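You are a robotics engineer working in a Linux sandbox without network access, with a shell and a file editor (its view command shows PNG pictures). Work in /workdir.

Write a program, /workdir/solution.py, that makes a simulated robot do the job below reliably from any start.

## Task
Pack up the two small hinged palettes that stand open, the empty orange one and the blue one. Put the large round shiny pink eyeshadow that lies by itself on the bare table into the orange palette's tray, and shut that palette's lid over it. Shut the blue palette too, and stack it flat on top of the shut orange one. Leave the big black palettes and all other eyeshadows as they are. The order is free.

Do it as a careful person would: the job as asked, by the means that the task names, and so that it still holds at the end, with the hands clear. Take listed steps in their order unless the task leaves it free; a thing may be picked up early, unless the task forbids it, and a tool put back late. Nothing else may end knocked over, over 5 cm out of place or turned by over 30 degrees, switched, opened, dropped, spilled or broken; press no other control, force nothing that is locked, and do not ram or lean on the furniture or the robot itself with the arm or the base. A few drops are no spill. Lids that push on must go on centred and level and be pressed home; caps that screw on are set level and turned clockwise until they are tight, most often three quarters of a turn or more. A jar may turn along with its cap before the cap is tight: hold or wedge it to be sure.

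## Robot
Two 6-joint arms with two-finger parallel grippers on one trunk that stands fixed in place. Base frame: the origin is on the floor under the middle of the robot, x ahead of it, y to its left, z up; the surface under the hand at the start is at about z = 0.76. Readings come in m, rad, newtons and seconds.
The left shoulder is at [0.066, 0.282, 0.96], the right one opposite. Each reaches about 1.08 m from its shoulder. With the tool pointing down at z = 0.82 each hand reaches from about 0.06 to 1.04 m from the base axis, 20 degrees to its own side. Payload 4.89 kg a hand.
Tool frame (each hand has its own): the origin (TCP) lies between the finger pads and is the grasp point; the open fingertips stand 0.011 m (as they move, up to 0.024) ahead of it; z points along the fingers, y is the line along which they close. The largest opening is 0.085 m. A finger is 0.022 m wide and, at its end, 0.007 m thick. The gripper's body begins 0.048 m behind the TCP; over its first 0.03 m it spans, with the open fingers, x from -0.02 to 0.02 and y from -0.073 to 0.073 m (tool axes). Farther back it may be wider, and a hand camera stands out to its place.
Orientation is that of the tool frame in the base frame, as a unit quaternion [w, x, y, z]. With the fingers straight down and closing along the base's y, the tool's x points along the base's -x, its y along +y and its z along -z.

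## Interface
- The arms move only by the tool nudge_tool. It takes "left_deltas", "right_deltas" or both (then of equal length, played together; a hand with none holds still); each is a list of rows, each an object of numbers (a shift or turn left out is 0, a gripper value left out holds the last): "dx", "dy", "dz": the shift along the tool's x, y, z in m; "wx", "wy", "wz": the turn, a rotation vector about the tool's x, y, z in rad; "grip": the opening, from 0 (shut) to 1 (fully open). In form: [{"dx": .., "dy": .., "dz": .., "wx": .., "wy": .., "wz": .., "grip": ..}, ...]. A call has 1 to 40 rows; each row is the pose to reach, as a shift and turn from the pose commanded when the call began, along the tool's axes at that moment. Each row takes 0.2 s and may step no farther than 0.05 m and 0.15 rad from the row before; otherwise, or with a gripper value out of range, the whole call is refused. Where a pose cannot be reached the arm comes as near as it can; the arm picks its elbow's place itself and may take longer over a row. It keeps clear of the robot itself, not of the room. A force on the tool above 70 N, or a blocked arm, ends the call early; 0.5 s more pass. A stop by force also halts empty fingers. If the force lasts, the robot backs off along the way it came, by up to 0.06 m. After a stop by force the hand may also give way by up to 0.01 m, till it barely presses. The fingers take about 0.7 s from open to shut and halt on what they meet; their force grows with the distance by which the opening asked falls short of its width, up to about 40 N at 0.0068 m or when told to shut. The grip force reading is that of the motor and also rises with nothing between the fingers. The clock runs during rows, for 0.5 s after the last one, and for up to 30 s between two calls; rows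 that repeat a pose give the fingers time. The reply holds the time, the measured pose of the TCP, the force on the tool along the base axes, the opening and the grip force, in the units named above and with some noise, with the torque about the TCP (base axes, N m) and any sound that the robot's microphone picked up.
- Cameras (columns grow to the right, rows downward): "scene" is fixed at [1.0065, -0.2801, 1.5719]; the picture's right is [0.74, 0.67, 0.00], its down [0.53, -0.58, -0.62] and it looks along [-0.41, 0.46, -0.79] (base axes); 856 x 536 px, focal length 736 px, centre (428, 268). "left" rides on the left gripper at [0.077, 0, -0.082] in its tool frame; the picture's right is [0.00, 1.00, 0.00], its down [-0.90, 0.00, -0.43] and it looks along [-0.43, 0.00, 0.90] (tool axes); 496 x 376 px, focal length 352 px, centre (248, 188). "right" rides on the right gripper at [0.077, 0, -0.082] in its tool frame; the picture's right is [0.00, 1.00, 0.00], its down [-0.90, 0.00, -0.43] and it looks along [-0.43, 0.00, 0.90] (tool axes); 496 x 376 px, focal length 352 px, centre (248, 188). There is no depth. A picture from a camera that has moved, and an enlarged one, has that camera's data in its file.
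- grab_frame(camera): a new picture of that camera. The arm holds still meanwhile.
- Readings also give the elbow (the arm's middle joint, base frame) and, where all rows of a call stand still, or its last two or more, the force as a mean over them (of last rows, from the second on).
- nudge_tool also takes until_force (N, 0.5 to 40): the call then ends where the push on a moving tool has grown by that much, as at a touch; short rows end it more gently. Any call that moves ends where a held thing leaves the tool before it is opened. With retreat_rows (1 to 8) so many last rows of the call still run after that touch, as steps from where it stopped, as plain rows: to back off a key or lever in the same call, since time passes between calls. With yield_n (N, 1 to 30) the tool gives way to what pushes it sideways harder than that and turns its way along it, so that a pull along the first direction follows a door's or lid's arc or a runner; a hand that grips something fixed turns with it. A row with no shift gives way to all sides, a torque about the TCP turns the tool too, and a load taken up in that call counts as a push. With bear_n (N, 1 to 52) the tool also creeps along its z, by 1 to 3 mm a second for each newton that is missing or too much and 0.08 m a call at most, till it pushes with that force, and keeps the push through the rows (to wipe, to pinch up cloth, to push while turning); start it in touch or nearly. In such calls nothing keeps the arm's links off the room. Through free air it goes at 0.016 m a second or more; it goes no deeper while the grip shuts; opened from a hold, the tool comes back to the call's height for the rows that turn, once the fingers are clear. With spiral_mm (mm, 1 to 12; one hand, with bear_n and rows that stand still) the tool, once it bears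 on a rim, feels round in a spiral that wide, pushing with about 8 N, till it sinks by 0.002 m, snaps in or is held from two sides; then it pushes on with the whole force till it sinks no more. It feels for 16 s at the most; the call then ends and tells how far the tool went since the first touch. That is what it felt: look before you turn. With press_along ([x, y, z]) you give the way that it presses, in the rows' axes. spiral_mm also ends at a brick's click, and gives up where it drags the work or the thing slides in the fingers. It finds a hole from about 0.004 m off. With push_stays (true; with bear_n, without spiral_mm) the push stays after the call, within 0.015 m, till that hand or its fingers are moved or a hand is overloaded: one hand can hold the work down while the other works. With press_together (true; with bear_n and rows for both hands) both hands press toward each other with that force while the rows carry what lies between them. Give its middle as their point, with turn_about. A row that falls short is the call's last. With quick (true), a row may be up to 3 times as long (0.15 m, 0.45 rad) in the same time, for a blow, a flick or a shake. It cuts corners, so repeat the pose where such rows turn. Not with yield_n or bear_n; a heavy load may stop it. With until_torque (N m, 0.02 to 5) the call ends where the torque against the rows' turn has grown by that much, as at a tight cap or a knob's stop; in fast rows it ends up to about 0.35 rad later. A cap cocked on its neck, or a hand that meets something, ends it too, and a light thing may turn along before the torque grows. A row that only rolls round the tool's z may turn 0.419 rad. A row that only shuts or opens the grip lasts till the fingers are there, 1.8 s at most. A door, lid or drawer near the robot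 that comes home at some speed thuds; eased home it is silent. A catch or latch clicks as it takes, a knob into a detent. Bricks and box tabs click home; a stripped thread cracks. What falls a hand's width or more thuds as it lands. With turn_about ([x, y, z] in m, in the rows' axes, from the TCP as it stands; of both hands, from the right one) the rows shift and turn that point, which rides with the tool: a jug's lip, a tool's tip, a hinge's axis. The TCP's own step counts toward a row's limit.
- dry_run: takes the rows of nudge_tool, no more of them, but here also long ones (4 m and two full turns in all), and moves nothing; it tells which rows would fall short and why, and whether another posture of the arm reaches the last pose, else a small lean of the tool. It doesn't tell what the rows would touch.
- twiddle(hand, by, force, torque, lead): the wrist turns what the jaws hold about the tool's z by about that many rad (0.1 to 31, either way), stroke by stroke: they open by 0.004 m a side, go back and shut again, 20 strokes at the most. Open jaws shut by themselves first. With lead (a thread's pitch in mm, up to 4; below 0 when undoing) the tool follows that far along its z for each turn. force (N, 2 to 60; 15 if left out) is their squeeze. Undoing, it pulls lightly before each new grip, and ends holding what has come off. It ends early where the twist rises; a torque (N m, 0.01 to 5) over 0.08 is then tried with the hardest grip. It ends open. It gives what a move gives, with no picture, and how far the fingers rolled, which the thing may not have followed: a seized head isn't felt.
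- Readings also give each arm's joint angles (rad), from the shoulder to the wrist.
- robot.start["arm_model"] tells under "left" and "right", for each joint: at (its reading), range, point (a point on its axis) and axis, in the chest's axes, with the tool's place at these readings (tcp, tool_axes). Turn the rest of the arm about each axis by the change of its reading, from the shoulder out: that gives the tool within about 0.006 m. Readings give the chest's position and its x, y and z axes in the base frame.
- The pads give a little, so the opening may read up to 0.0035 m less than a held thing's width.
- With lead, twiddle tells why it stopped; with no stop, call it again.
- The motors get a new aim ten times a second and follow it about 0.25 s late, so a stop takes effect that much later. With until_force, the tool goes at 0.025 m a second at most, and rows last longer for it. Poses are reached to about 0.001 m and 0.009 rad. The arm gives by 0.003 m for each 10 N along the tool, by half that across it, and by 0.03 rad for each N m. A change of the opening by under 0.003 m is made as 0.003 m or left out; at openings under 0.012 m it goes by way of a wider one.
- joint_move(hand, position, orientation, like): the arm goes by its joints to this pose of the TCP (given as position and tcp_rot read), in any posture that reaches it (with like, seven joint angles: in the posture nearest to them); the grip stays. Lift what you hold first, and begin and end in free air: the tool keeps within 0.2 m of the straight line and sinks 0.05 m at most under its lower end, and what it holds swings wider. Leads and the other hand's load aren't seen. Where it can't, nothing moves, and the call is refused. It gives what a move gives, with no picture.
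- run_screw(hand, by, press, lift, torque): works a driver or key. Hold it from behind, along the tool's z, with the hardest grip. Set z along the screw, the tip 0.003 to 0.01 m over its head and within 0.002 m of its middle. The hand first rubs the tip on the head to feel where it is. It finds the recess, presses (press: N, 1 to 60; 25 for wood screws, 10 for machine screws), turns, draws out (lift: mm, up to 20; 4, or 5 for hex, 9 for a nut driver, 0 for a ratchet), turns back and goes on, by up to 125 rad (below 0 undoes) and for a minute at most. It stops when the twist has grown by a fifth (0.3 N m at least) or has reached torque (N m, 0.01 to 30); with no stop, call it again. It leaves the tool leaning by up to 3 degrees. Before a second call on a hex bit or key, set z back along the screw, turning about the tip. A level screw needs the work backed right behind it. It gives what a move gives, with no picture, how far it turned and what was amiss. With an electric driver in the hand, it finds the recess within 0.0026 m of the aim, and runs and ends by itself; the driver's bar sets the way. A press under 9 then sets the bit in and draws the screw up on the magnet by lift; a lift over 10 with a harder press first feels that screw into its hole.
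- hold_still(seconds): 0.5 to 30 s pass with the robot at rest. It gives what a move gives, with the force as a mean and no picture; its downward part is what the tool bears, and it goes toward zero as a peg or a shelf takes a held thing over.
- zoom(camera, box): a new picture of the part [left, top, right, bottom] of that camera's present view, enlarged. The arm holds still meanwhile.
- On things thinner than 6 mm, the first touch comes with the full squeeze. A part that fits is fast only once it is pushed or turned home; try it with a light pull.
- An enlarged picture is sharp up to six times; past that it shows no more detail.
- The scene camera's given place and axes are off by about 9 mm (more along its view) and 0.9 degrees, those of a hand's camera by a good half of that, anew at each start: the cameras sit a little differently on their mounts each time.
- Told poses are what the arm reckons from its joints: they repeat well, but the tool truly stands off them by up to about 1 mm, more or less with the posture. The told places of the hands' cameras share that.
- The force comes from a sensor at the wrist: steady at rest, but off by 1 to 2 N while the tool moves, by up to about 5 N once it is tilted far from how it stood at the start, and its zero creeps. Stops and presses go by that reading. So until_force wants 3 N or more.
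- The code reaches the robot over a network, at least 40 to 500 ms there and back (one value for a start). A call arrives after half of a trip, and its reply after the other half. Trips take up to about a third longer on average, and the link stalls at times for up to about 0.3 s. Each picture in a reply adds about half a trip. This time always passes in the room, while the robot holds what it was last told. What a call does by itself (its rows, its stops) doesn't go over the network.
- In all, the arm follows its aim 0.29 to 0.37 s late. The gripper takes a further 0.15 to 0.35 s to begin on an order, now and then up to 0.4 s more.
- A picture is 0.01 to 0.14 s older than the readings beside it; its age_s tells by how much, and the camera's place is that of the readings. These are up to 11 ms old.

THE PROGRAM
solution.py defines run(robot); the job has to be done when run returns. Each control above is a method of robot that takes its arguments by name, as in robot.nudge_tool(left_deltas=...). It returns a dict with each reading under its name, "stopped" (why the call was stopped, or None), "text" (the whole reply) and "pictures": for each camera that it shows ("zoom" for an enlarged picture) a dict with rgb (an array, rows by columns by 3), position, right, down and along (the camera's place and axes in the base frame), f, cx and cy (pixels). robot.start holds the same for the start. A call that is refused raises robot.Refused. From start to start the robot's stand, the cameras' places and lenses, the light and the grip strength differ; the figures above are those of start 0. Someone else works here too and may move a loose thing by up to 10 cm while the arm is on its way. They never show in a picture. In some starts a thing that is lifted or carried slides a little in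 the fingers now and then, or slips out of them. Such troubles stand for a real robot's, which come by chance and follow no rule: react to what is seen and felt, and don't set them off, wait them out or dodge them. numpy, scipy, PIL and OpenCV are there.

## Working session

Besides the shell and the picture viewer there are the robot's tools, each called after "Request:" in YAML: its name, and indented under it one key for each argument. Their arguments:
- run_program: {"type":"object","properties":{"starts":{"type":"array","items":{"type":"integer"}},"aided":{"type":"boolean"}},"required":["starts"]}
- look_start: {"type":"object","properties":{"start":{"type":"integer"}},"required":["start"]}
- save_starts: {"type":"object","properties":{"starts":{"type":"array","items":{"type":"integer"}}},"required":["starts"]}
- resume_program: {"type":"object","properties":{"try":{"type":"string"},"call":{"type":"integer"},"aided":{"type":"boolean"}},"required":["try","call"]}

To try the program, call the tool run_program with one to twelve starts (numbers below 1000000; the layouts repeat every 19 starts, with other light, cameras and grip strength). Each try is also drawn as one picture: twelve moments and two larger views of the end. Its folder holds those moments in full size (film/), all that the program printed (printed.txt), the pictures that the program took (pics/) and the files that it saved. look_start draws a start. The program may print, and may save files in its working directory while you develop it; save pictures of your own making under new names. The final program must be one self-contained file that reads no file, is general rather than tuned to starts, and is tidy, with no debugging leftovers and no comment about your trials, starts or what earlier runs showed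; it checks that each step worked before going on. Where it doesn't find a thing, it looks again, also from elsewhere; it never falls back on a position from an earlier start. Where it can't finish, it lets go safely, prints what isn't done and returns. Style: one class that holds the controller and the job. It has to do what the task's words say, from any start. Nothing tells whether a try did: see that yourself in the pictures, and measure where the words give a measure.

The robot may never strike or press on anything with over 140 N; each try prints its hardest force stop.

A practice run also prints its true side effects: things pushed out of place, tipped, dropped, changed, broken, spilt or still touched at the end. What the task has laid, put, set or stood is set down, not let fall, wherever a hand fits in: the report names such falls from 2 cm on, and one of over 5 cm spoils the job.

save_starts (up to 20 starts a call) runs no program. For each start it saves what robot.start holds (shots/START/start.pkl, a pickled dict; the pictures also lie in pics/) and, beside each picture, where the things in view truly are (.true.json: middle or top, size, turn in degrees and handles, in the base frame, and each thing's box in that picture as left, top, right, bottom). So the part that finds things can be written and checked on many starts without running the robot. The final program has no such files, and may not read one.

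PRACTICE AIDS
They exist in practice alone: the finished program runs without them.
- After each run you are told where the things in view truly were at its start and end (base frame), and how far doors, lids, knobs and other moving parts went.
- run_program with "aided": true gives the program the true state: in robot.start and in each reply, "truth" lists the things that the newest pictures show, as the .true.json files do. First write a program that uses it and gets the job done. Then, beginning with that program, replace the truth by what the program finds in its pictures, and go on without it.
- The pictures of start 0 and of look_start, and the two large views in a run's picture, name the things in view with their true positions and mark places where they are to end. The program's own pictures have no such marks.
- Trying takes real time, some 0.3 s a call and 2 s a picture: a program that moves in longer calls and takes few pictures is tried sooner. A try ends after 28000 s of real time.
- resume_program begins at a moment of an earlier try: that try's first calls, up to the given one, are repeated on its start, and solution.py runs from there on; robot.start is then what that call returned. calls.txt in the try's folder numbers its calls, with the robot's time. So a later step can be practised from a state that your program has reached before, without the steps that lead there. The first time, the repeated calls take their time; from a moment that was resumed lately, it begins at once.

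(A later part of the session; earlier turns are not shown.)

View /workdir/tmp/sc0.png

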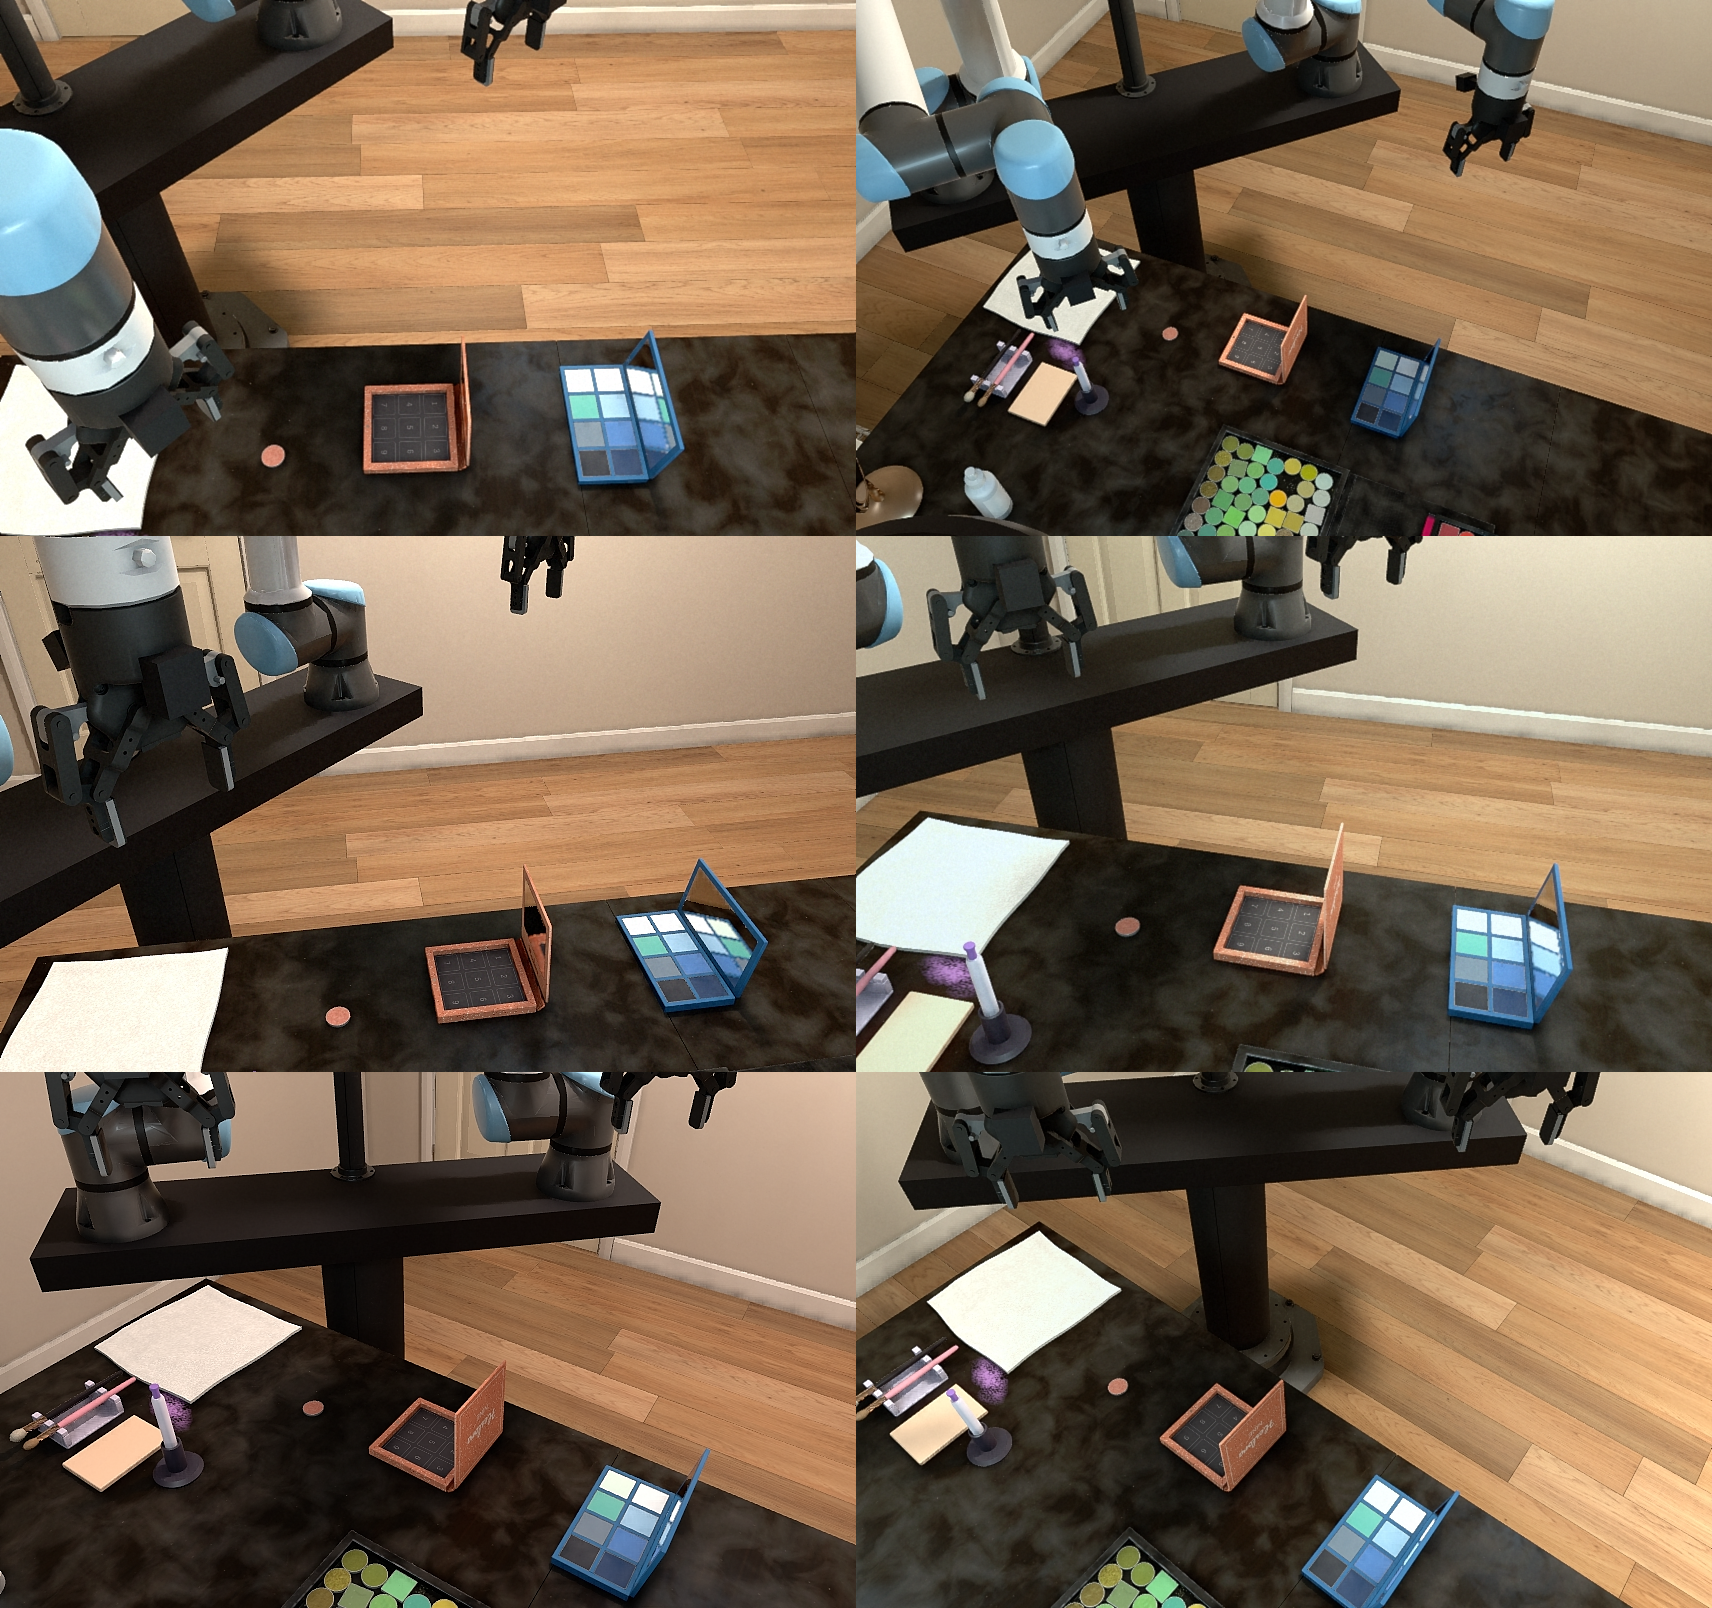

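View /workdir/tmp/sc1.png

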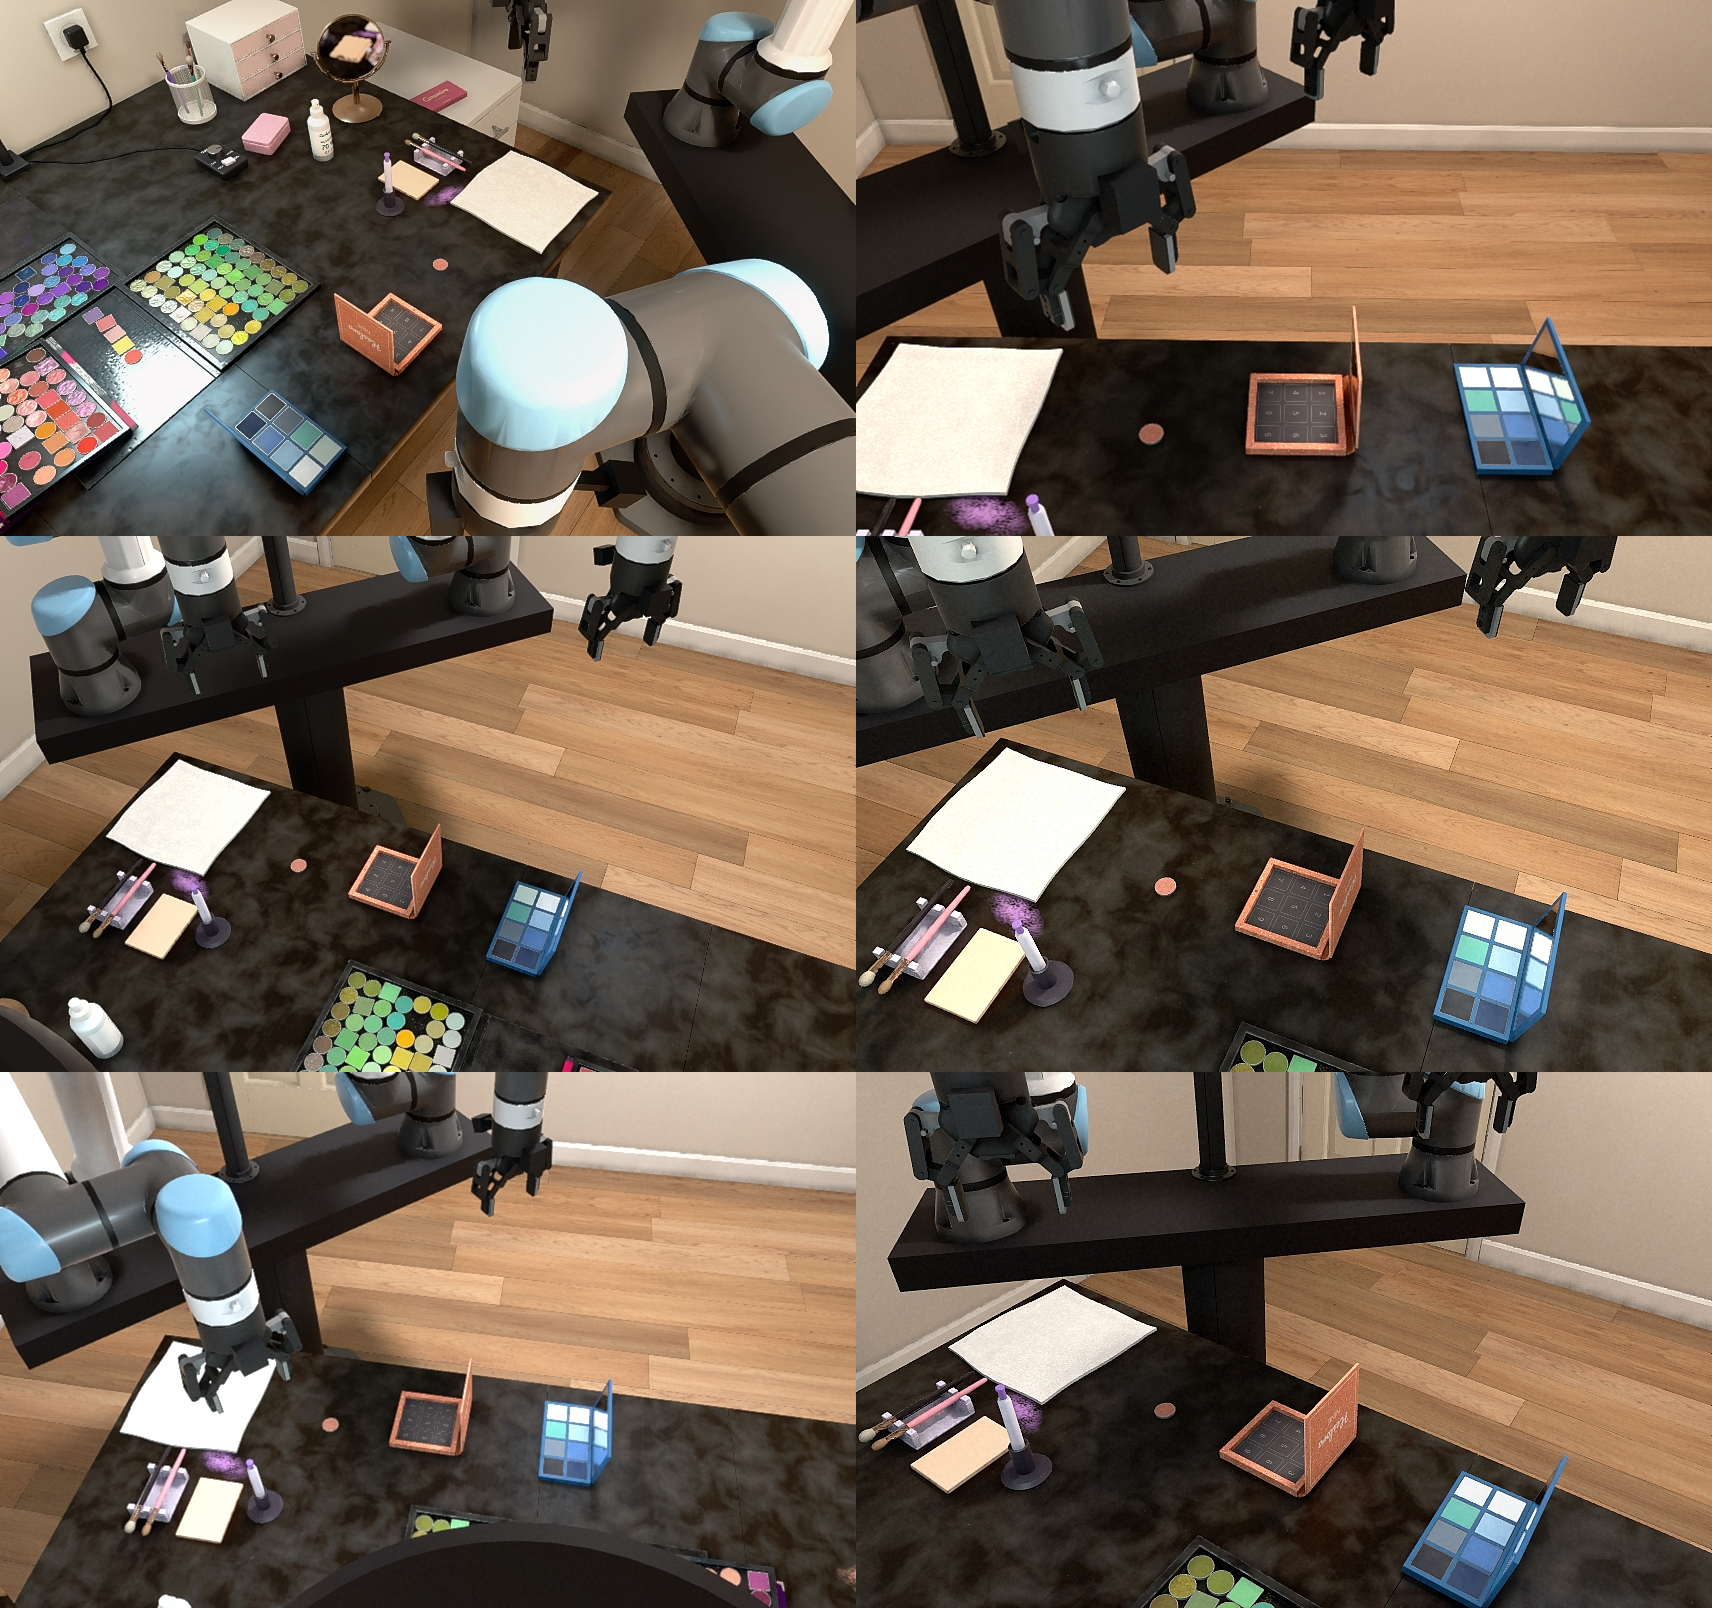

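View /workdir/tmp/sc2.png

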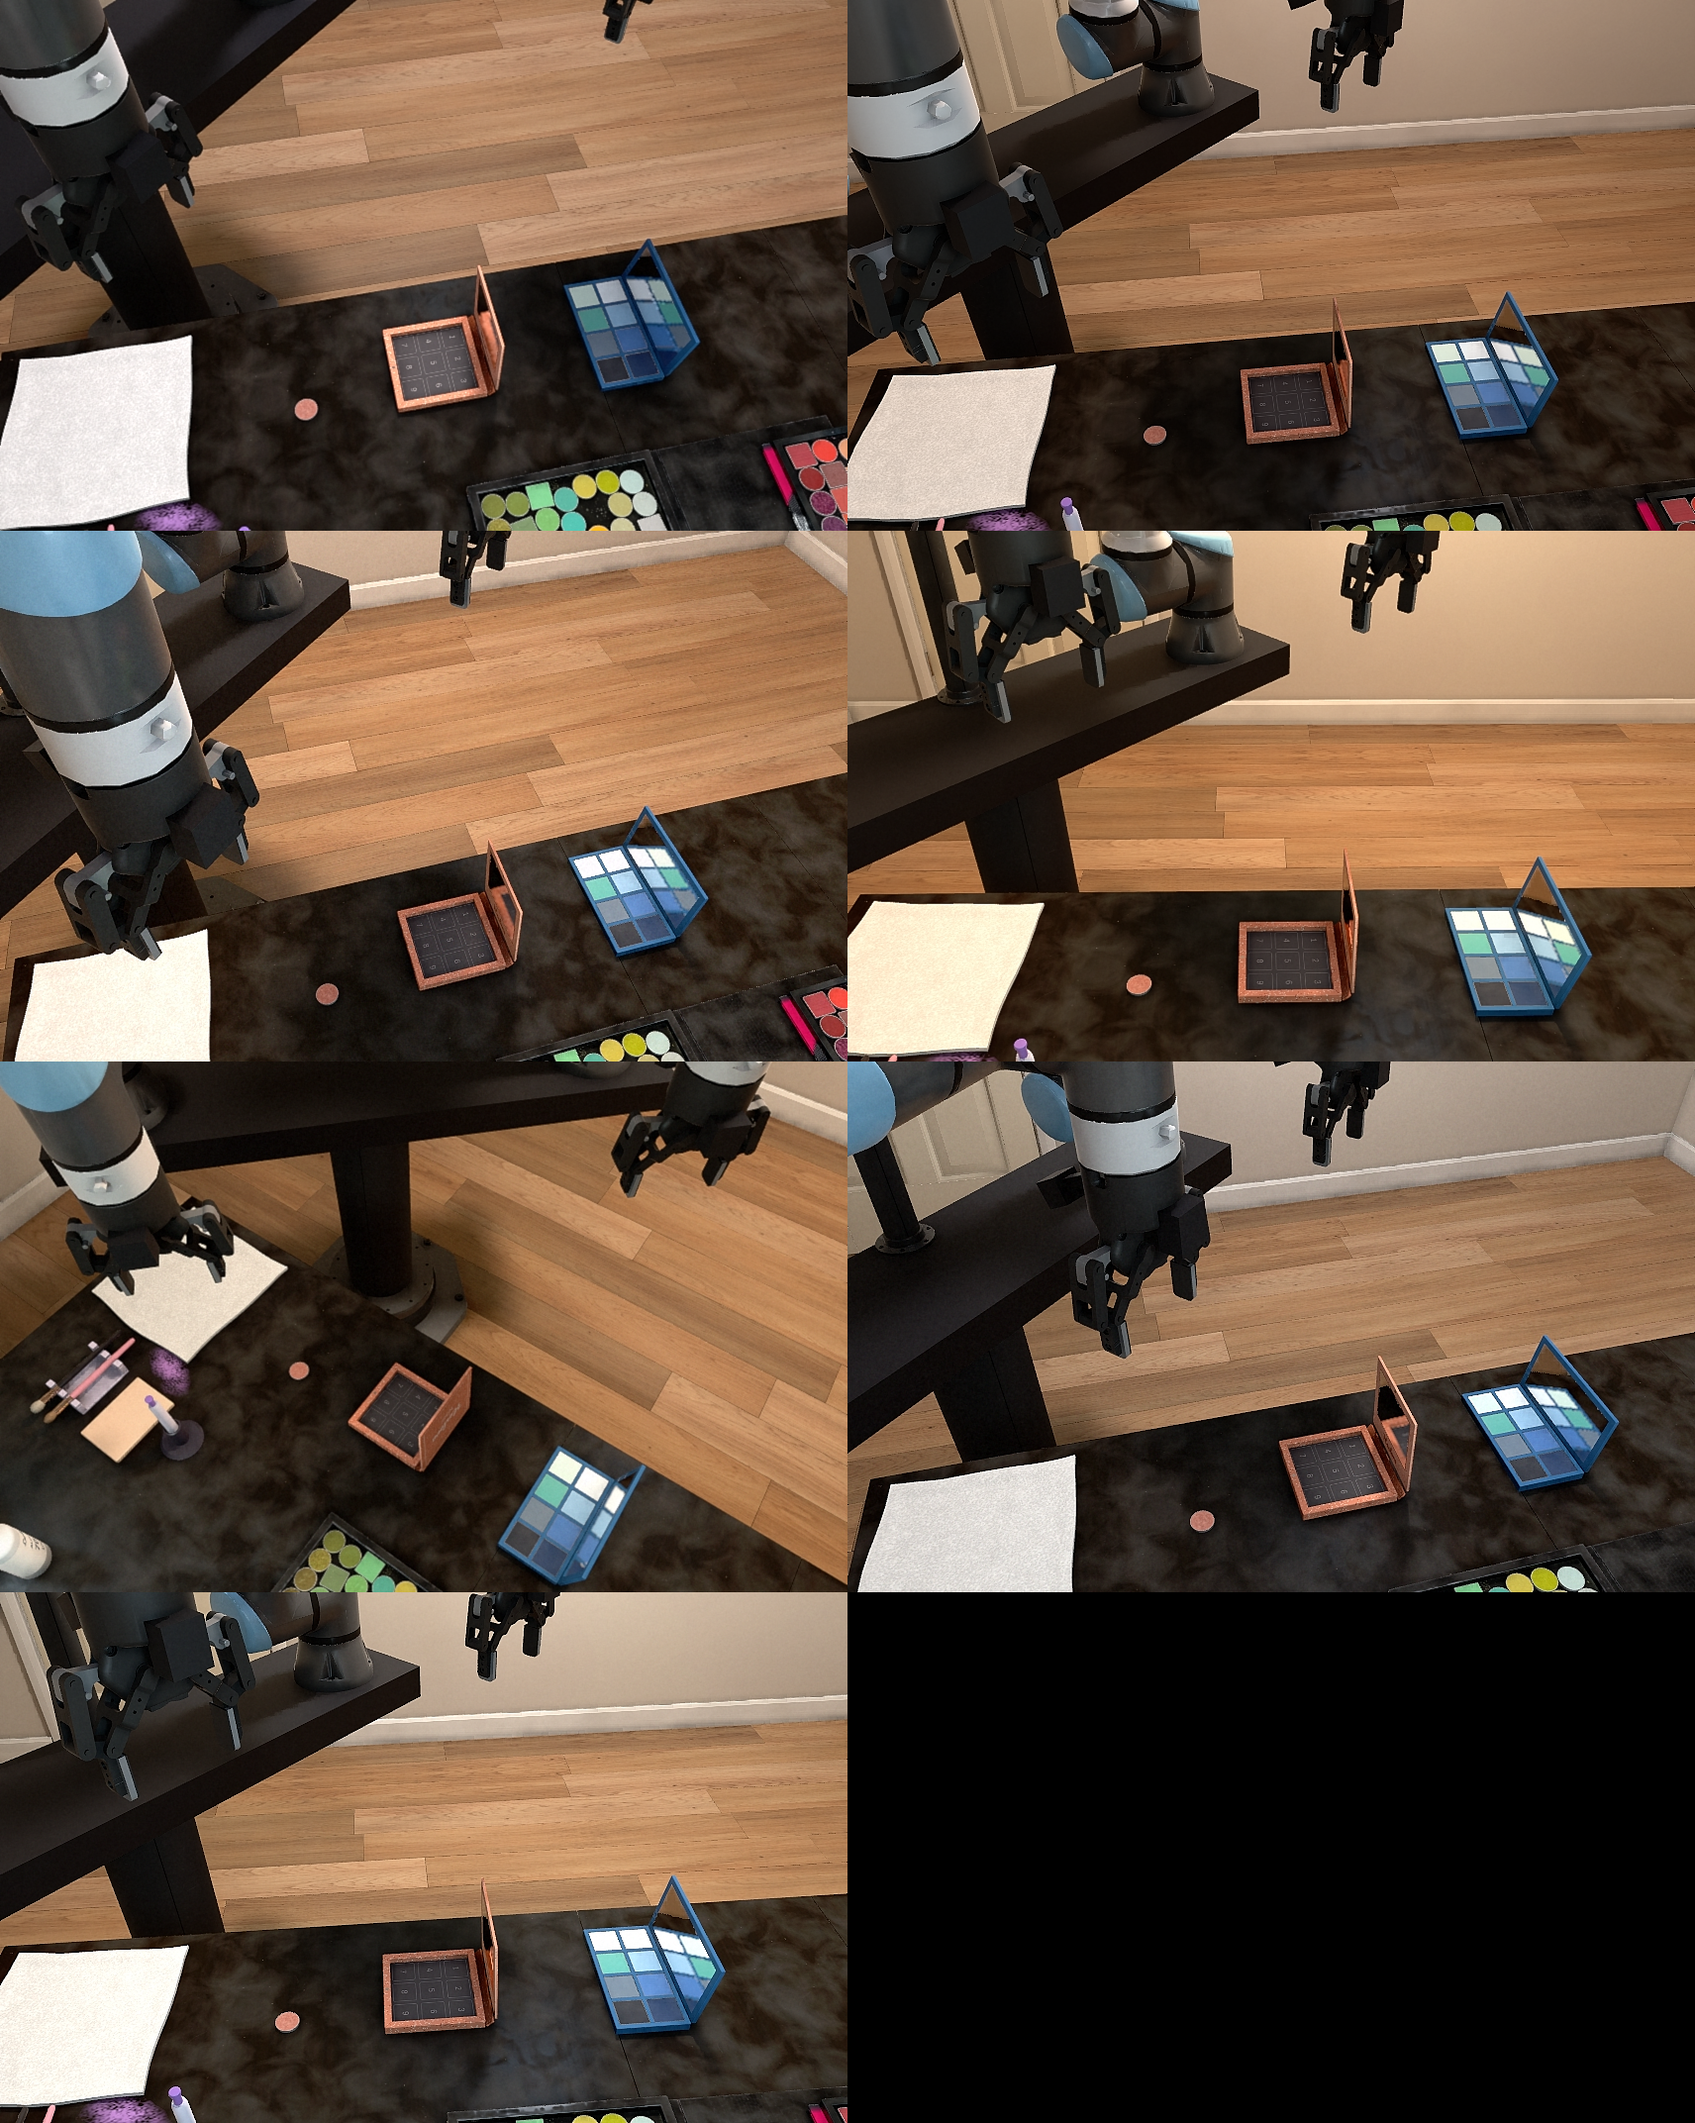

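```bash
cd /workdir; python3 -c "
import json,pickle
for i in range(19):
    d=pickle.load(open(f'shots/{i}/start.pkl','rb'))
    T={}
    for c in ['scene','left','right']:
        for t in json.load(open(f'shots/{i}/pics/000_{c}.true.json'))['things']:
            if 'top' in t: continue
            T[t['name']]=t
    print(i, 'L',d['left_position'],'R',d['right_position'], 'cam',d['pictures']['scene']['position'])
    for n in ['round salmon metallic eyeshadow','nine-pan palette','nine-pan palette lid','ocean palette','ocean palette lid','magnetic pan lifter']:
        t=T.get(n)
        if t: print('   ',n[:22],t['centre'],t.get('size',''),t.get('yaw',''),t.get('now',''),t.get('foot_top_z',''))
"
```

```text
0 L [0.6008, 0.3098, 1.0606] R [0.6923, -0.2361, 1.0273] cam [ 1.0065 -0.2801  1.5719]
    round salmon metallic  [0.643, -0.134, 0.762] [0.026, 0.026, 0.004] -135.0  [0.76, 0.763]
    nine-pan palette [0.735, 0.0, 0.765] [0.108, 0.108, 0.011] -135.0  [0.76, 0.771]
    nine-pan palette lid [0.78, 0.045, 0.827]   88.0 
    ocean palette [0.898, 0.163, 0.765] [0.08, 0.15, 0.01] -135.0  [0.76, 0.77]
    ocean palette lid [0.933, 0.197, 0.809]   100.1 
    magnetic pan lifter [0.718, -0.293, 0.822] [0.013, 0.013, 0.1] -135.0  [0.772, 0.872]
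1 L [0.6345, 0.4071, 1.0281] R [0.6867, -0.2529, 1.0397] cam [ 1.3344 -0.242   1.8413]
    round salmon metallic  [0.573, -0.134, 0.762] [0.026, 0.026, 0.004] -135.0  [0.76, 0.763]
    nine-pan palette [0.665, 0.0, 0.765] [0.108, 0.108, 0.011] -135.0  [0.76, 0.771]
    nine-pan palette lid [0.709, 0.045, 0.827]   88.0 
    ocean palette [0.827, 0.163, 0.765] [0.08, 0.15, 0.01] -135.0  [0.76, 0.77]
    ocean palette lid [0.862, 0.197, 0.809]   100.1 
    magnetic pan lifter [0.647, -0.293, 0.822] [0.013, 0.013, 0.1] -135.0  [0.772, 0.872]
2 L [0.5548, 0.3078, 1.0991] R [0.5992, -0.2965, 1.0951] cam [ 1.012  -0.5181  1.3495]
    round salmon metallic  [0.608, -0.17, 0.762] [0.026, 0.026, 0.004] -135.0  [0.76, 0.763]
    nine-pan palette [0.7, -0.035, 0.765] [0.108, 0.108, 0.011] -135.0  [0.76, 0.771]
    nine-pan palette lid [0.745, 0.01, 0.827]   88.0 
    ocean palette [0.863, 0.127, 0.765] [0.08, 0.15, 0.01] -135.0  [0.76, 0.77]
    ocean palette lid [0.897, 0.162, 0.809]   100.1 
    magnetic pan lifter [0.682, -0.329, 0.822] [0.013, 0.013, 0.1] -135.0  [0.772, 0.872]
3 L [0.5735, 0.2238, 1.0661] R [0.5368, -0.1612, 1.0304] cam [ 1.2283 -0.3025  1.3466]
    round salmon metallic  [0.643, -0.134, 0.762] [0.026, 0.026, 0.004] -135.0  [0.76, 0.763]
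    nine-pan palette [0.735, 0.0, 0.765] [0.108, 0.108, 0.011] -135.0  [0.76, 0.771]
    nine-pan palette lid [0.78, 0.045, 0.827]   88.0 
    ocean palette [0.898, 0.163, 0.765] [0.08, 0.15, 0.01] -135.0  [0.76, 0.77]
    ocean palette lid [0.933, 0.197, 0.809]   100.1 
    magnetic pan lifter [0.718, -0.293, 0.822] [0.013, 0.013, 0.1] -135.0  [0.772, 0.872]
4 L [0.5479, 0.2838, 1.0966] R [0.6054, -0.2439, 1.1138] cam [ 1.2424 -0.1335  1.3519]
    round salmon metallic  [0.573, -0.134, 0.762] [0.026, 0.026, 0.004] -135.0  [0.76, 0.763]
    nine-pan palette [0.665, 0.0, 0.765] [0.108, 0.108, 0.011] -135.0  [0.76, 0.771]
    nine-pan palette lid [0.709, 0.045, 0.827]   88.0 
    ocean palette [0.827, 0.163, 0.765] [0.08, 0.15, 0.01] -135.0  [0.76, 0.77]
    ocean palette lid [0.862, 0.198, 0.809]   100.1 
    magnetic pan lifter [0.647, -0.293, 0.822] [0.013, 0.013, 0.1] -135.0  [0.772, 0.872]
5 L [0.5769, 0.2955, 1.098] R [0.5729, -0.1733, 1.0662] cam [ 1.1483 -0.002   1.5153]
    round salmon metallic  [0.608, -0.17, 0.762] [0.026, 0.026, 0.004] -135.0  [0.76, 0.763]
    nine-pan palette [0.7, -0.035, 0.765] [0.108, 0.108, 0.011] -135.0  [0.76, 0.771]
    nine-pan palette lid [0.745, 0.009, 0.827]   88.0 
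    ocean palette [0.863, 0.127, 0.765] [0.08, 0.15, 0.01] -135.0  [0.76, 0.77]
    ocean palette lid [0.897, 0.162, 0.809]   100.1 
    magnetic pan lifter [0.682, -0.329, 0.822] [0.013, 0.013, 0.1] -135.0  [0.772, 0.872]
6 L [0.6796, 0.4154, 1.0386] R [0.5215, -0.2071, 1.1057] cam [0.7513 0.5717 1.5561]
    round salmon metallic  [0.643, -0.134, 0.762] [0.026, 0.026, 0.004] -135.0  [0.76, 0.763]
    nine-pan palette [0.735, 0.0, 0.765] [0.108, 0.108, 0.011] -135.0  [0.76, 0.771]
    nine-pan palette lid [0.78, 0.045, 0.827]   88.0 
    ocean palette [0.898, 0.163, 0.765] [0.08, 0.15, 0.01] -135.0  [0.76, 0.77]
    ocean palette lid [0.933, 0.197, 0.809]   100.1 
    magnetic pan lifter [0.718, -0.293, 0.822] [0.013, 0.013, 0.1] -135.0  [0.772, 0.872]
7 L [0.5172, 0.2166, 1.0536] R [0.645, -0.182, 1.0539] cam [ 1.0463 -0.3997  1.4247]
    round salmon metallic  [0.573, -0.134, 0.762] [0.026, 0.026, 0.004] -135.0  [0.76, 0.763]
    nine-pan palette [0.665, 0.0, 0.765] [0.108, 0.108, 0.011] -135.0  [0.76, 0.771]
    nine-pan palette lid [0.709, 0.045, 0.827]   88.0 
    ocean palette [0.827, 0.163, 0.765] [0.08, 0.15, 0.01] -135.0  [0.76, 0.77]
    ocean palette lid [0.862, 0.198, 0.809]   100.1 
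    magnetic pan lifter [0.647, -0.293, 0.822] [0.013, 0.013, 0.1] -135.0  [0.772, 0.872]
8 L [0.6663, 0.351, 1.1046] R [0.5259, -0.194, 1.1134] cam [ 1.3772 -0.2417  1.7626]
    round salmon metallic  [0.608, -0.17, 0.762] [0.026, 0.026, 0.004] -135.0  [0.76, 0.763]
    nine-pan palette [0.7, -0.035, 0.765] [0.108, 0.108, 0.011] -135.0  [0.76, 0.771]
    nine-pan palette lid [0.745, 0.009, 0.827]   88.0 
    ocean palette [0.863, 0.127, 0.765] [0.08, 0.15, 0.01] -135.0  [0.76, 0.77]
    ocean palette lid [0.897, 0.162, 0.809]   100.1 
    magnetic pan lifter [0.682, -0.329, 0.822] [0.013, 0.013, 0.1] -135.0  [0.772, 0.872]
9 L [0.634, 0.2667, 1.0865] R [0.5612, -0.2156, 1.0725] cam [ 1.1071 -0.1854  1.5068]
    round salmon metallic  [0.573, -0.134, 0.762] [0.026, 0.026, 0.004] -135.0  [0.76, 0.763]
    nine-pan palette [0.665, 0.0, 0.765] [0.108, 0.108, 0.011] -135.0  [0.76, 0.771]
    nine-pan palette lid [0.709, 0.045, 0.827]   88.0 
    ocean palette [0.827, 0.163, 0.765] [0.08, 0.15, 0.01] -135.0  [0.76, 0.77]
    ocean palette lid [0.862, 0.197, 0.809]   100.1 
    magnetic pan lifter [0.647, -0.293, 0.822] [0.013, 0.013, 0.1] -135.0  [0.772, 0.872]
10 L [0.5668, 0.2251, 1.0296] R [0.6892, -0.299, 1.0424] cam [ 1.2947 -0.4472  1.7718]
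    round salmon metallic  [0.608, -0.17, 0.762] [0.026, 0.026, 0.004] -135.0  [0.76, 0.763]
    nine-pan palette [0.7, -0.035, 0.765] [0.108, 0.108, 0.011] -135.0  [0.76, 0.771]
    nine-pan palette lid [0.745, 0.009, 0.827]   88.0 
    ocean palette [0.863, 0.127, 0.765] [0.08, 0.15, 0.01] -135.0  [0.76, 0.77]
    ocean palette lid [0.897, 0.162, 0.809]   100.1 
    magnetic pan lifter [0.682, -0.329, 0.822] [0.013, 0.013, 0.1] -135.0  [0.772, 0.872]
11 L [0.5069, 0.2396, 1.0778] R [0.581, -0.252, 1.0561] cam [ 1.245  -0.1143  1.3476]
    round salmon metallic  [0.573, -0.134, 0.762] [0.026, 0.026, 0.004] -135.0  [0.76, 0.763]
    nine-pan palette [0.665, 0.0, 0.765] [0.108, 0.108, 0.011] -135.0  [0.76, 0.771]
    nine-pan palette lid [0.709, 0.045, 0.827]   88.0 
    ocean palette [0.827, 0.163, 0.765] [0.08, 0.15, 0.01] -135.0  [0.76, 0.77]
    ocean palette lid [0.862, 0.197, 0.809]   100.1 
    magnetic pan lifter [0.647, -0.293, 0.822] [0.013, 0.013, 0.1] -135.0  [0.772, 0.872]
12 L [0.7086, 0.3758, 1.024] R [0.5185, -0.2127, 1.0893] cam [ 0.9069 -0.401   1.5713]
    round salmon metallic  [0.608, -0.17, 0.762] [0.026, 0.026, 0.004] -135.0  [0.76, 0.763]
    nine-pan palette [0.7, -0.035, 0.765] [0.108, 0.108, 0.011] -135.0  [0.76, 0.771]
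    nine-pan palette lid [0.745, 0.009, 0.827]   88.0 
    ocean palette [0.863, 0.127, 0.765] [0.08, 0.15, 0.01] -135.0  [0.76, 0.77]
    ocean palette lid [0.897, 0.162, 0.809]   100.1 
    magnetic pan lifter [0.682, -0.329, 0.822] [0.013, 0.013, 0.1] -135.0  [0.772, 0.872]
13 L [0.6025, 0.2174, 1.051] R [0.6435, -0.3266, 1.0882] cam [ 1.0486 -0.4917  1.4371]
    round salmon metallic  [0.608, -0.17, 0.762] [0.026, 0.026, 0.004] -135.0  [0.76, 0.763]
    nine-pan palette [0.7, -0.035, 0.765] [0.108, 0.108, 0.011] -135.0  [0.76, 0.771]
    nine-pan palette lid [0.745, 0.009, 0.827]   88.0 
    ocean palette [0.863, 0.127, 0.765] [0.08, 0.15, 0.01] -135.0  [0.76, 0.77]
    ocean palette lid [0.897, 0.162, 0.809]   100.1 
    magnetic pan lifter [0.682, -0.329, 0.822] [0.013, 0.013, 0.1] -135.0  [0.772, 0.872]
14 L [0.592, 0.215, 1.104] R [0.611, -0.2828, 1.1163] cam [ 0.9001 -0.4446  1.5352]
    round salmon metallic  [0.608, -0.17, 0.762] [0.026, 0.026, 0.004] -135.0  [0.76, 0.763]
    nine-pan palette [0.7, -0.035, 0.765] [0.108, 0.108, 0.011] -135.0  [0.76, 0.771]
    nine-pan palette lid [0.745, 0.01, 0.827]   88.0 
    ocean palette [0.863, 0.127, 0.765] [0.08, 0.15, 0.01] -135.0  [0.76, 0.77]
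    ocean palette lid [0.897, 0.162, 0.809]   100.1 
    magnetic pan lifter [0.682, -0.329, 0.822] [0.013, 0.013, 0.1] -135.0  [0.772, 0.872]
15 L [0.575, 0.265, 1.0495] R [0.5336, -0.1718, 1.0851] cam [ 1.069  -0.4524  1.3701]
    round salmon metallic  [0.608, -0.17, 0.762] [0.026, 0.026, 0.004] -135.0  [0.76, 0.763]
    nine-pan palette [0.7, -0.035, 0.765] [0.108, 0.108, 0.011] -135.0  [0.76, 0.771]
    nine-pan palette lid [0.745, 0.009, 0.827]   88.0 
    ocean palette [0.863, 0.127, 0.765] [0.08, 0.15, 0.01] -135.0  [0.76, 0.77]
    ocean palette lid [0.897, 0.162, 0.809]   100.1 
    magnetic pan lifter [0.682, -0.329, 0.822] [0.013, 0.013, 0.1] -135.0  [0.772, 0.872]
16 L [0.6055, 0.2799, 1.0503] R [0.6109, -0.263, 1.0125] cam [ 1.0618 -0.0826  1.5853]
    round salmon metallic  [0.608, -0.17, 0.762] [0.026, 0.026, 0.004] -135.0  [0.76, 0.763]
    nine-pan palette [0.7, -0.035, 0.765] [0.108, 0.108, 0.011] -135.0  [0.76, 0.771]
    nine-pan palette lid [0.745, 0.01, 0.827]   88.0 
    ocean palette [0.863, 0.127, 0.765] [0.08, 0.15, 0.01] -135.0  [0.76, 0.77]
    ocean palette lid [0.897, 0.162, 0.809]   100.1 
    magnetic pan lifter [0.682, -0.329, 0.822] [0.013, 0.013, 0.1] -135.0  [0.772, 0.872]
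17 L [0.5443, 0.2438, 1.0178] R [0.5757, -0.1674, 1.0326] cam [ 0.9184 -0.5276  1.4127]
    round salmon metallic  [0.608, -0.17, 0.762] [0.026, 0.026, 0.004] -135.0  [0.76, 0.763]
    nine-pan palette [0.7, -0.035, 0.765] [0.108, 0.108, 0.011] -135.0  [0.76, 0.771]
    nine-pan palette lid [0.745, 0.009, 0.827]   88.0 
    ocean palette [0.863, 0.127, 0.765] [0.08, 0.15, 0.01] -135.0  [0.76, 0.77]
    ocean palette lid [0.897, 0.162, 0.809]   100.1 
    magnetic pan lifter [0.682, -0.329, 0.822] [0.013, 0.013, 0.1] -135.0  [0.772, 0.872]
18 L [0.5769, 0.2621, 1.0243] R [0.6001, -0.2084, 1.1095] cam [ 1.0683 -0.4345  1.3914]
    round salmon metallic  [0.608, -0.17, 0.762] [0.026, 0.026, 0.004] -135.0  [0.76, 0.763]
    nine-pan palette [0.7, -0.035, 0.765] [0.108, 0.108, 0.011] -135.0  [0.76, 0.771]
    nine-pan palette lid [0.745, 0.01, 0.827]   88.0 
    ocean palette [0.863, 0.127, 0.765] [0.08, 0.15, 0.01] -135.0  [0.76, 0.77]
    ocean palette lid [0.897, 0.162, 0.809]   100.1 
    magnetic pan lifter [0.682, -0.329, 0.822] [0.013, 0.013, 0.1] -135.0  [0.772, 0.872]
```

```bash
cd /workdir; cat > tmp/base.py <<'EOF'
import numpy as np, cv2, pickle, json
from scipy.spatial.transform import Rotation as Rot

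def down(a, lean=0.0):
    x=np.array([np.cos(a),np.sin(a),0.]); z=np.array([0,0,-1.]); y=np.cross(z,x)
    return np.column_stack([x,y,z])@Rot.from_rotvec([0,lean,0]).as_matrix()

class Base:
    def __init__(s, robot):
        s.robot=robot; s.last=robot.start; s.truth={}; s.note(robot.start); s.shots=[]
    def note(s,r):
        if 'left_position' in r: s.last=r
        tr=r.get('truth') or []
        if isinstance(tr,dict): tr=tr.get('things',[])
        for t in tr:
            if 'top' not in t: s.truth[t['name']]=t
        return r
    def pose(s,h):
        q=s.last[h+'_tcp_rot']
        return np.array(s.last[h+'_position']), Rot.from_quat([q[1],q[2],q[3],q[0]]).as_matrix()
    def path(s,h,pts,step=0.04,turn=0.13,grip=None,**kw):
        p0,R0=s.pose(h); poses=[]; p,R=p0,R0
        for p1,R1 in pts:
            p1=np.array(p1,float); R1=R if R1 is None else R1
            w=Rot.from_matrix(R.T@R1).as_rotvec()
            n=max(1,int(np.ceil(max(np.linalg.norm(p1-p)/step,np.linalg.norm(w)/turn))))
            for i in range(1,n+1): poses.append((p+(p1-p)*i/n,R@Rot.from_rotvec(w*i/n).as_matrix()))
            p,R=p1,R1
        while poses:
            part,poses=poses[:40],poses[40:]
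            p0,R0=s.pose(h); rows=[]
            for p,R in part:
                d=R0.T@(p-p0); w=Rot.from_matrix(R0.T@R).as_rotvec()
                row=dict(zip(['dx','dy','dz','wx','wy','wz'],map(float,[*d,*w])))
                if grip is not None: row['grip']=grip
                rows.append(row)
            r=s.note(s.robot.nudge_tool(**{h+'_deltas':rows},**kw))
            if r['stopped']: break
        return r
    def go(s,h,p,R=None,**kw): return s.path(h,[(p,R)],**kw)
    def grip(s,h,g,n=1): return s.note(s.robot.nudge_tool(**{h+'_deltas':[{'grip':g}]*n}))
    def show(s,h,tag=''):
        r=s.last; print(tag,'t',r['t'],'p',r[h+'_position'],'F',r[h+'_contact_force'],'M',r[h+'_moment'],'w',r[h+'_grip_width'],'gf',r[h+'_gripper_force'],'stop',r['stopped'],list(r['pictures']))
    def shot(s,cam,box=None,tag=''):
        r=s.note(s.robot.zoom(camera=cam,box=box) if box else s.robot.grab_frame(camera=cam))
        s.shots.append((tag,r)); return r
    def dump(s,name='shots.pkl'): pickle.dump(s.shots,open(name,'wb'))
EOF
cat > tmp/e1.py <<'EOF'
def run(robot):
    s=Base(robot); h='left'
    print(s.truth.keys())
    O=np.array(s.truth['nine-pan palette']['centre']); B=np.array(s.truth['ocean palette']['centre']); P=np.array(s.truth['round salmon metallic eyeshadow']['centre'])
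    u=np.array([1,1,0])/2**.5; v=np.array([-1,1,0])/2**.5; Z=np.array([0,0,1.])
    r=s.go('right',[0.5,-0.5,1.1]); print(r['text']); print(r.keys()); s.show('right')
    r=s.go(h,O+0.05*u+0.25*Z,down(np.radians(225))); s.show(h)
    r=s.shot(h,tag='a'); print(r['text']); print(r.keys())
    r=s.shot(h,[0,0,496,376],tag='z'); print(r['text']); print({k:(v if k!='rgb' else v.shape) for k,v in r['pictures']['zoom'].items()})
    r=s.shot(h,[124,94,372,282],tag='z'); print({k:(v if k!='rgb' else v.shape) for k,v in r['pictures']['zoom'].items()})
    r=s.go(h,O+0.17*Z,down(np.radians(135))); s.show(h); s.shot(h)
    s.shot('scene')
    r=s.go(h,B+0.17*Z,down(np.radians(135))); s.show(h); s.shot(h)
    r=s.go(h,B+0.17*Z,down(np.radians(225))); s.show(h); s.shot(h)
    s.shot('scene',[340,310,500,490]); s.shot('scene',[540,310,700,490])
    s.dump()
EOF
cat tmp/base.py tmp/e1.py > solution.py
```

```text
(no output)
```

Request:
run_program:
  starts: [0]
  aided: true

```text
start 0: the program ran to its end; ended at 18 s after 14 calls; force stops 0; side effects: none; picture: runs/003_start0/film.png
truly, at the start (base frame, m): round salmon metallic eyeshadow middle [0.643, -0.134, 0.762], turned -135.0 degrees; nine-pan palette top [0.735, 0.0, 0.764], turned -45.0 degrees; nine-pan palette lid middle [0.78, 0.045, 0.827], turned to 88.0 degrees (shut 0.0, open 180.0); ocean palette lid middle [0.933, 0.197, 0.809], turned to 100.1 degrees (shut 0.0, open 150.0); ocean palette middle [0.898, 0.163, 0.765], turned -135.0 degrees; nine-pan palette middle [0.735, 0.0, 0.765], turned -135.0 degrees; release button of the pan lifter middle [0.718, -0.293, 0.88], slid to -0.0 (shut 0.0, open 0.01); magnetic pan lifter middle [0.718, -0.293, 0.822], turned -135.0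 degrees; lifter stand middle [0.718, -0.293, 0.782], turned -135.0 degrees; swatch tile middle [0.675, -0.364, 0.763], turned -135.0 degrees; shader brush middle [0.618, -0.408, 0.784], turned -45.0 degrees; blending brush middle [0.6, -0.426, 0.784], turned -45.0 degrees; brush rest middle [0.608, -0.417, 0.773], turned -135.0 degrees; round olive shimmer eyeshadow middle [0.885, -0.111, 0.766], turned -135.0 degrees; alcohol mister middle [0.841, -0.467, 0.817], turned -135.0 degrees; round khaki glitter eyeshadow middle [0.903, -0.13, 0.766], turned -135.0 degrees
truly, at the end (base frame, m): round salmon metallic eyeshadow middle [0.643, -0.134, 0.762], turned -135.0 degrees; nine-pan palette top [0.735, 0.0, 0.764], turned -45.0 degrees; nine-pan palette lid middle [0.78, 0.045, 0.827], turned to 88.0 degrees (shut 0.0, open 180.0); ocean palette lid middle [0.933, 0.197, 0.809], turned to 100.1 degrees (shut 0.0, open 150.0); ocean palette middle [0.898, 0.163, 0.765], turned -135.0 degrees; nine-pan palette middle [0.735, 0.0, 0.765], turned -135.0 degrees; nine-pan palette spine middle [0.777, 0.042, 0.766], turned to 46.0 degrees (shut 0.0, open 90.0); square brick satin eyeshadow middle [1.146, 0.127, 0.776], turned -136.0 degrees; round olive satin eyeshadow middle [0.906, -0.094, 0.766], turned -135.0 degrees; round scarlet matte eyeshadow middle [1.165, 0.145, 0.779], turned -135.0 degrees; round brick satin eyeshadow middle [1.163, 0.107, 0.776], turned -135.0 degrees; round olive shimmer eyeshadow middle [0.885, -0.111, 0.766], turned -135.0 degrees; square rosewood shimmer eyeshadow middle [1.183, 0.125, 0.779], turned -136.0 degrees; blending brush middle [0.6, -0.426, 0.784], turned -45.0 degrees; crocodile grain palette spine middle [1.1, -0.05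, 0.762], turned to -0.0 degrees (shut 0.0, open 90.0); square apricot matte eyeshadow middle [1.207, 0.137, 0.782], turned -136.0 degrees
truly, parts that move: nine-pan palette lid turns from 0 (shut) to 180 (open) degrees: 88 at the start, 88 to 88 on the way, 88 at the end; ocean palette lid turns from 0 (shut) to 150 (open) degrees: 100.1 at the start, 100.1 to 100.1 on the way, 100.1 at the end; release button of the pan lifter slides from 0 (shut) to 10 (open) mm: -0 at the start, -0 to -0 on the way, -0 at the end; nine-pan palette spine turns from 0 (shut) to 90 (open) degrees: 46 at the start, 46 to 46 on the way, 46 at the end; crocodile grain palette spine turns from 0 (shut) to 90 (open) degrees: -0 at the start, -0 to -0 on the way, -0 at the end
ing brush', 'brush rest', 'round olive shimmer eyeshadow', 'alcohol mister', 'round khaki glitter eyeshadow'])
t: 2.6
left_position: [0.6008, 0.3096, 1.0607]
left_tcp_rot: [0.0, 0.0, 1.0, 0.001]
left_contact_force: [-0.1, -0.3, 0.3]
left_moment: [0.03, -0.01, 0.0]
left_grip_width: 0.0852
left_gripper_force: 0.0
left_joint angles: [-0.044, 0.122, 0.0, 1.653, 1.775, 1.571, -0.044]
left_elbow: [0.1122, 0.415, 1.382]
right_position: [0.4993, -0.4999, 1.1002]
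right_tcp_rot: [0.001, 0.0, 1.0, 0.002]
right_contact_force: [-0.5, 0.0, 0.9]
right_moment: [0.0, -0.07, 0.0]
right_grip_width: 0.0852
right_gripper_force: 0.2
right_joint angles: [-0.487, -0.152, 0.0, 1.82, 1.669, 1.567, -0.487]
right_elbow: [0.0061, -0.3841, 1.3801]
right joints allow a turn about the tool's z of: [3.491, -2.443]
chest position: [-0.0001, -0.0, 0.96]
chest axes: [[1.0, -0.0001, 0.0], [0.0001, 1.0, 0.0001], [0.0, -0.0001, 1.0]]
dict_keys(['stopped', 'text', 't', 'left_position', 'left_tcp_rot', 'left_contact_force', 'left_moment', 'left_grip_width', 'left_gripper_force', 'left_joint angles', 'left_elbow', 'right_position', 'right_tcp_rot', 'right_contact_force', 'right_moment', 'right_grip_width', 'right_gripper_force', 'right_joint angles', 'right_elbow', "right joints allow a turn about the tool's z of", 'chest position', 'chest axes', 'truth', 'pictures'])
 t 2.6 p [0.4993, -0.4999, 1.1002] F [-0.5, 0.0, 0.9] M [0.0, -0.07, 0.0] w 0.0852 gf 0.2 stop None []
 t 5.4 p [0.7697, 0.0355, 1.0149] F [0.2, 0.3, -0.4] M [-0.06, 0.04, 0.0] w 0.0852 gf 0.0 stop None []
taken
dict_keys(['stopped', 'text', 'taken', 'truth', 'pictures'])
1.00 times; it has an f, cx and cy of its own
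{'position': array([ 0.7152, -0.0192,  1.096 ]), 'right': array([-0.7038,  0.7104, -0.    ]), 'down': array([0.6413, 0.6354, 0.4302]), 'along': array([ 0.3056,  0.3028, -0.9027]), 'f': 352.5, 'cx': 248.0, 'cy': 188.0, 'age_s': 0.021, 'rgb': (376, 496, 3)}
{'position': array([ 0.7152, -0.0191,  1.096 ]), 'right': array([-7.038e-01,  7.104e-01, -2.000e-04]), 'down': array([0.6412, 0.6353, 0.4303]), 'along': array([ 0.3058,  0.3027, -0.9027]), 'f': 705.0, 'cx': 248.0, 'cy': 188.0, 'age_s': 0.048, 'rgb': (376, 496, 3)}
 t 10.0 p [0.7355, -0.0006, 0.9353] F [-0.1, -0.2, 0.0] M [0.03, 0.01, 0.02] w 0.0852 gf 0.1 stop None []
 t 12.9 p [0.8978, 0.1637, 0.9358] F [0.1, -0.1, 0.1] M [0.01, 0.0, 0.0] w 0.0852 gf 0.0 stop None []
 t 16.8 p [0.8984, 0.163, 0.935] F [-0.1, 0.0, 0.3] M [-0.01, 0.01, 0.02] w 0.0852 gf 0.0 stop None []
```

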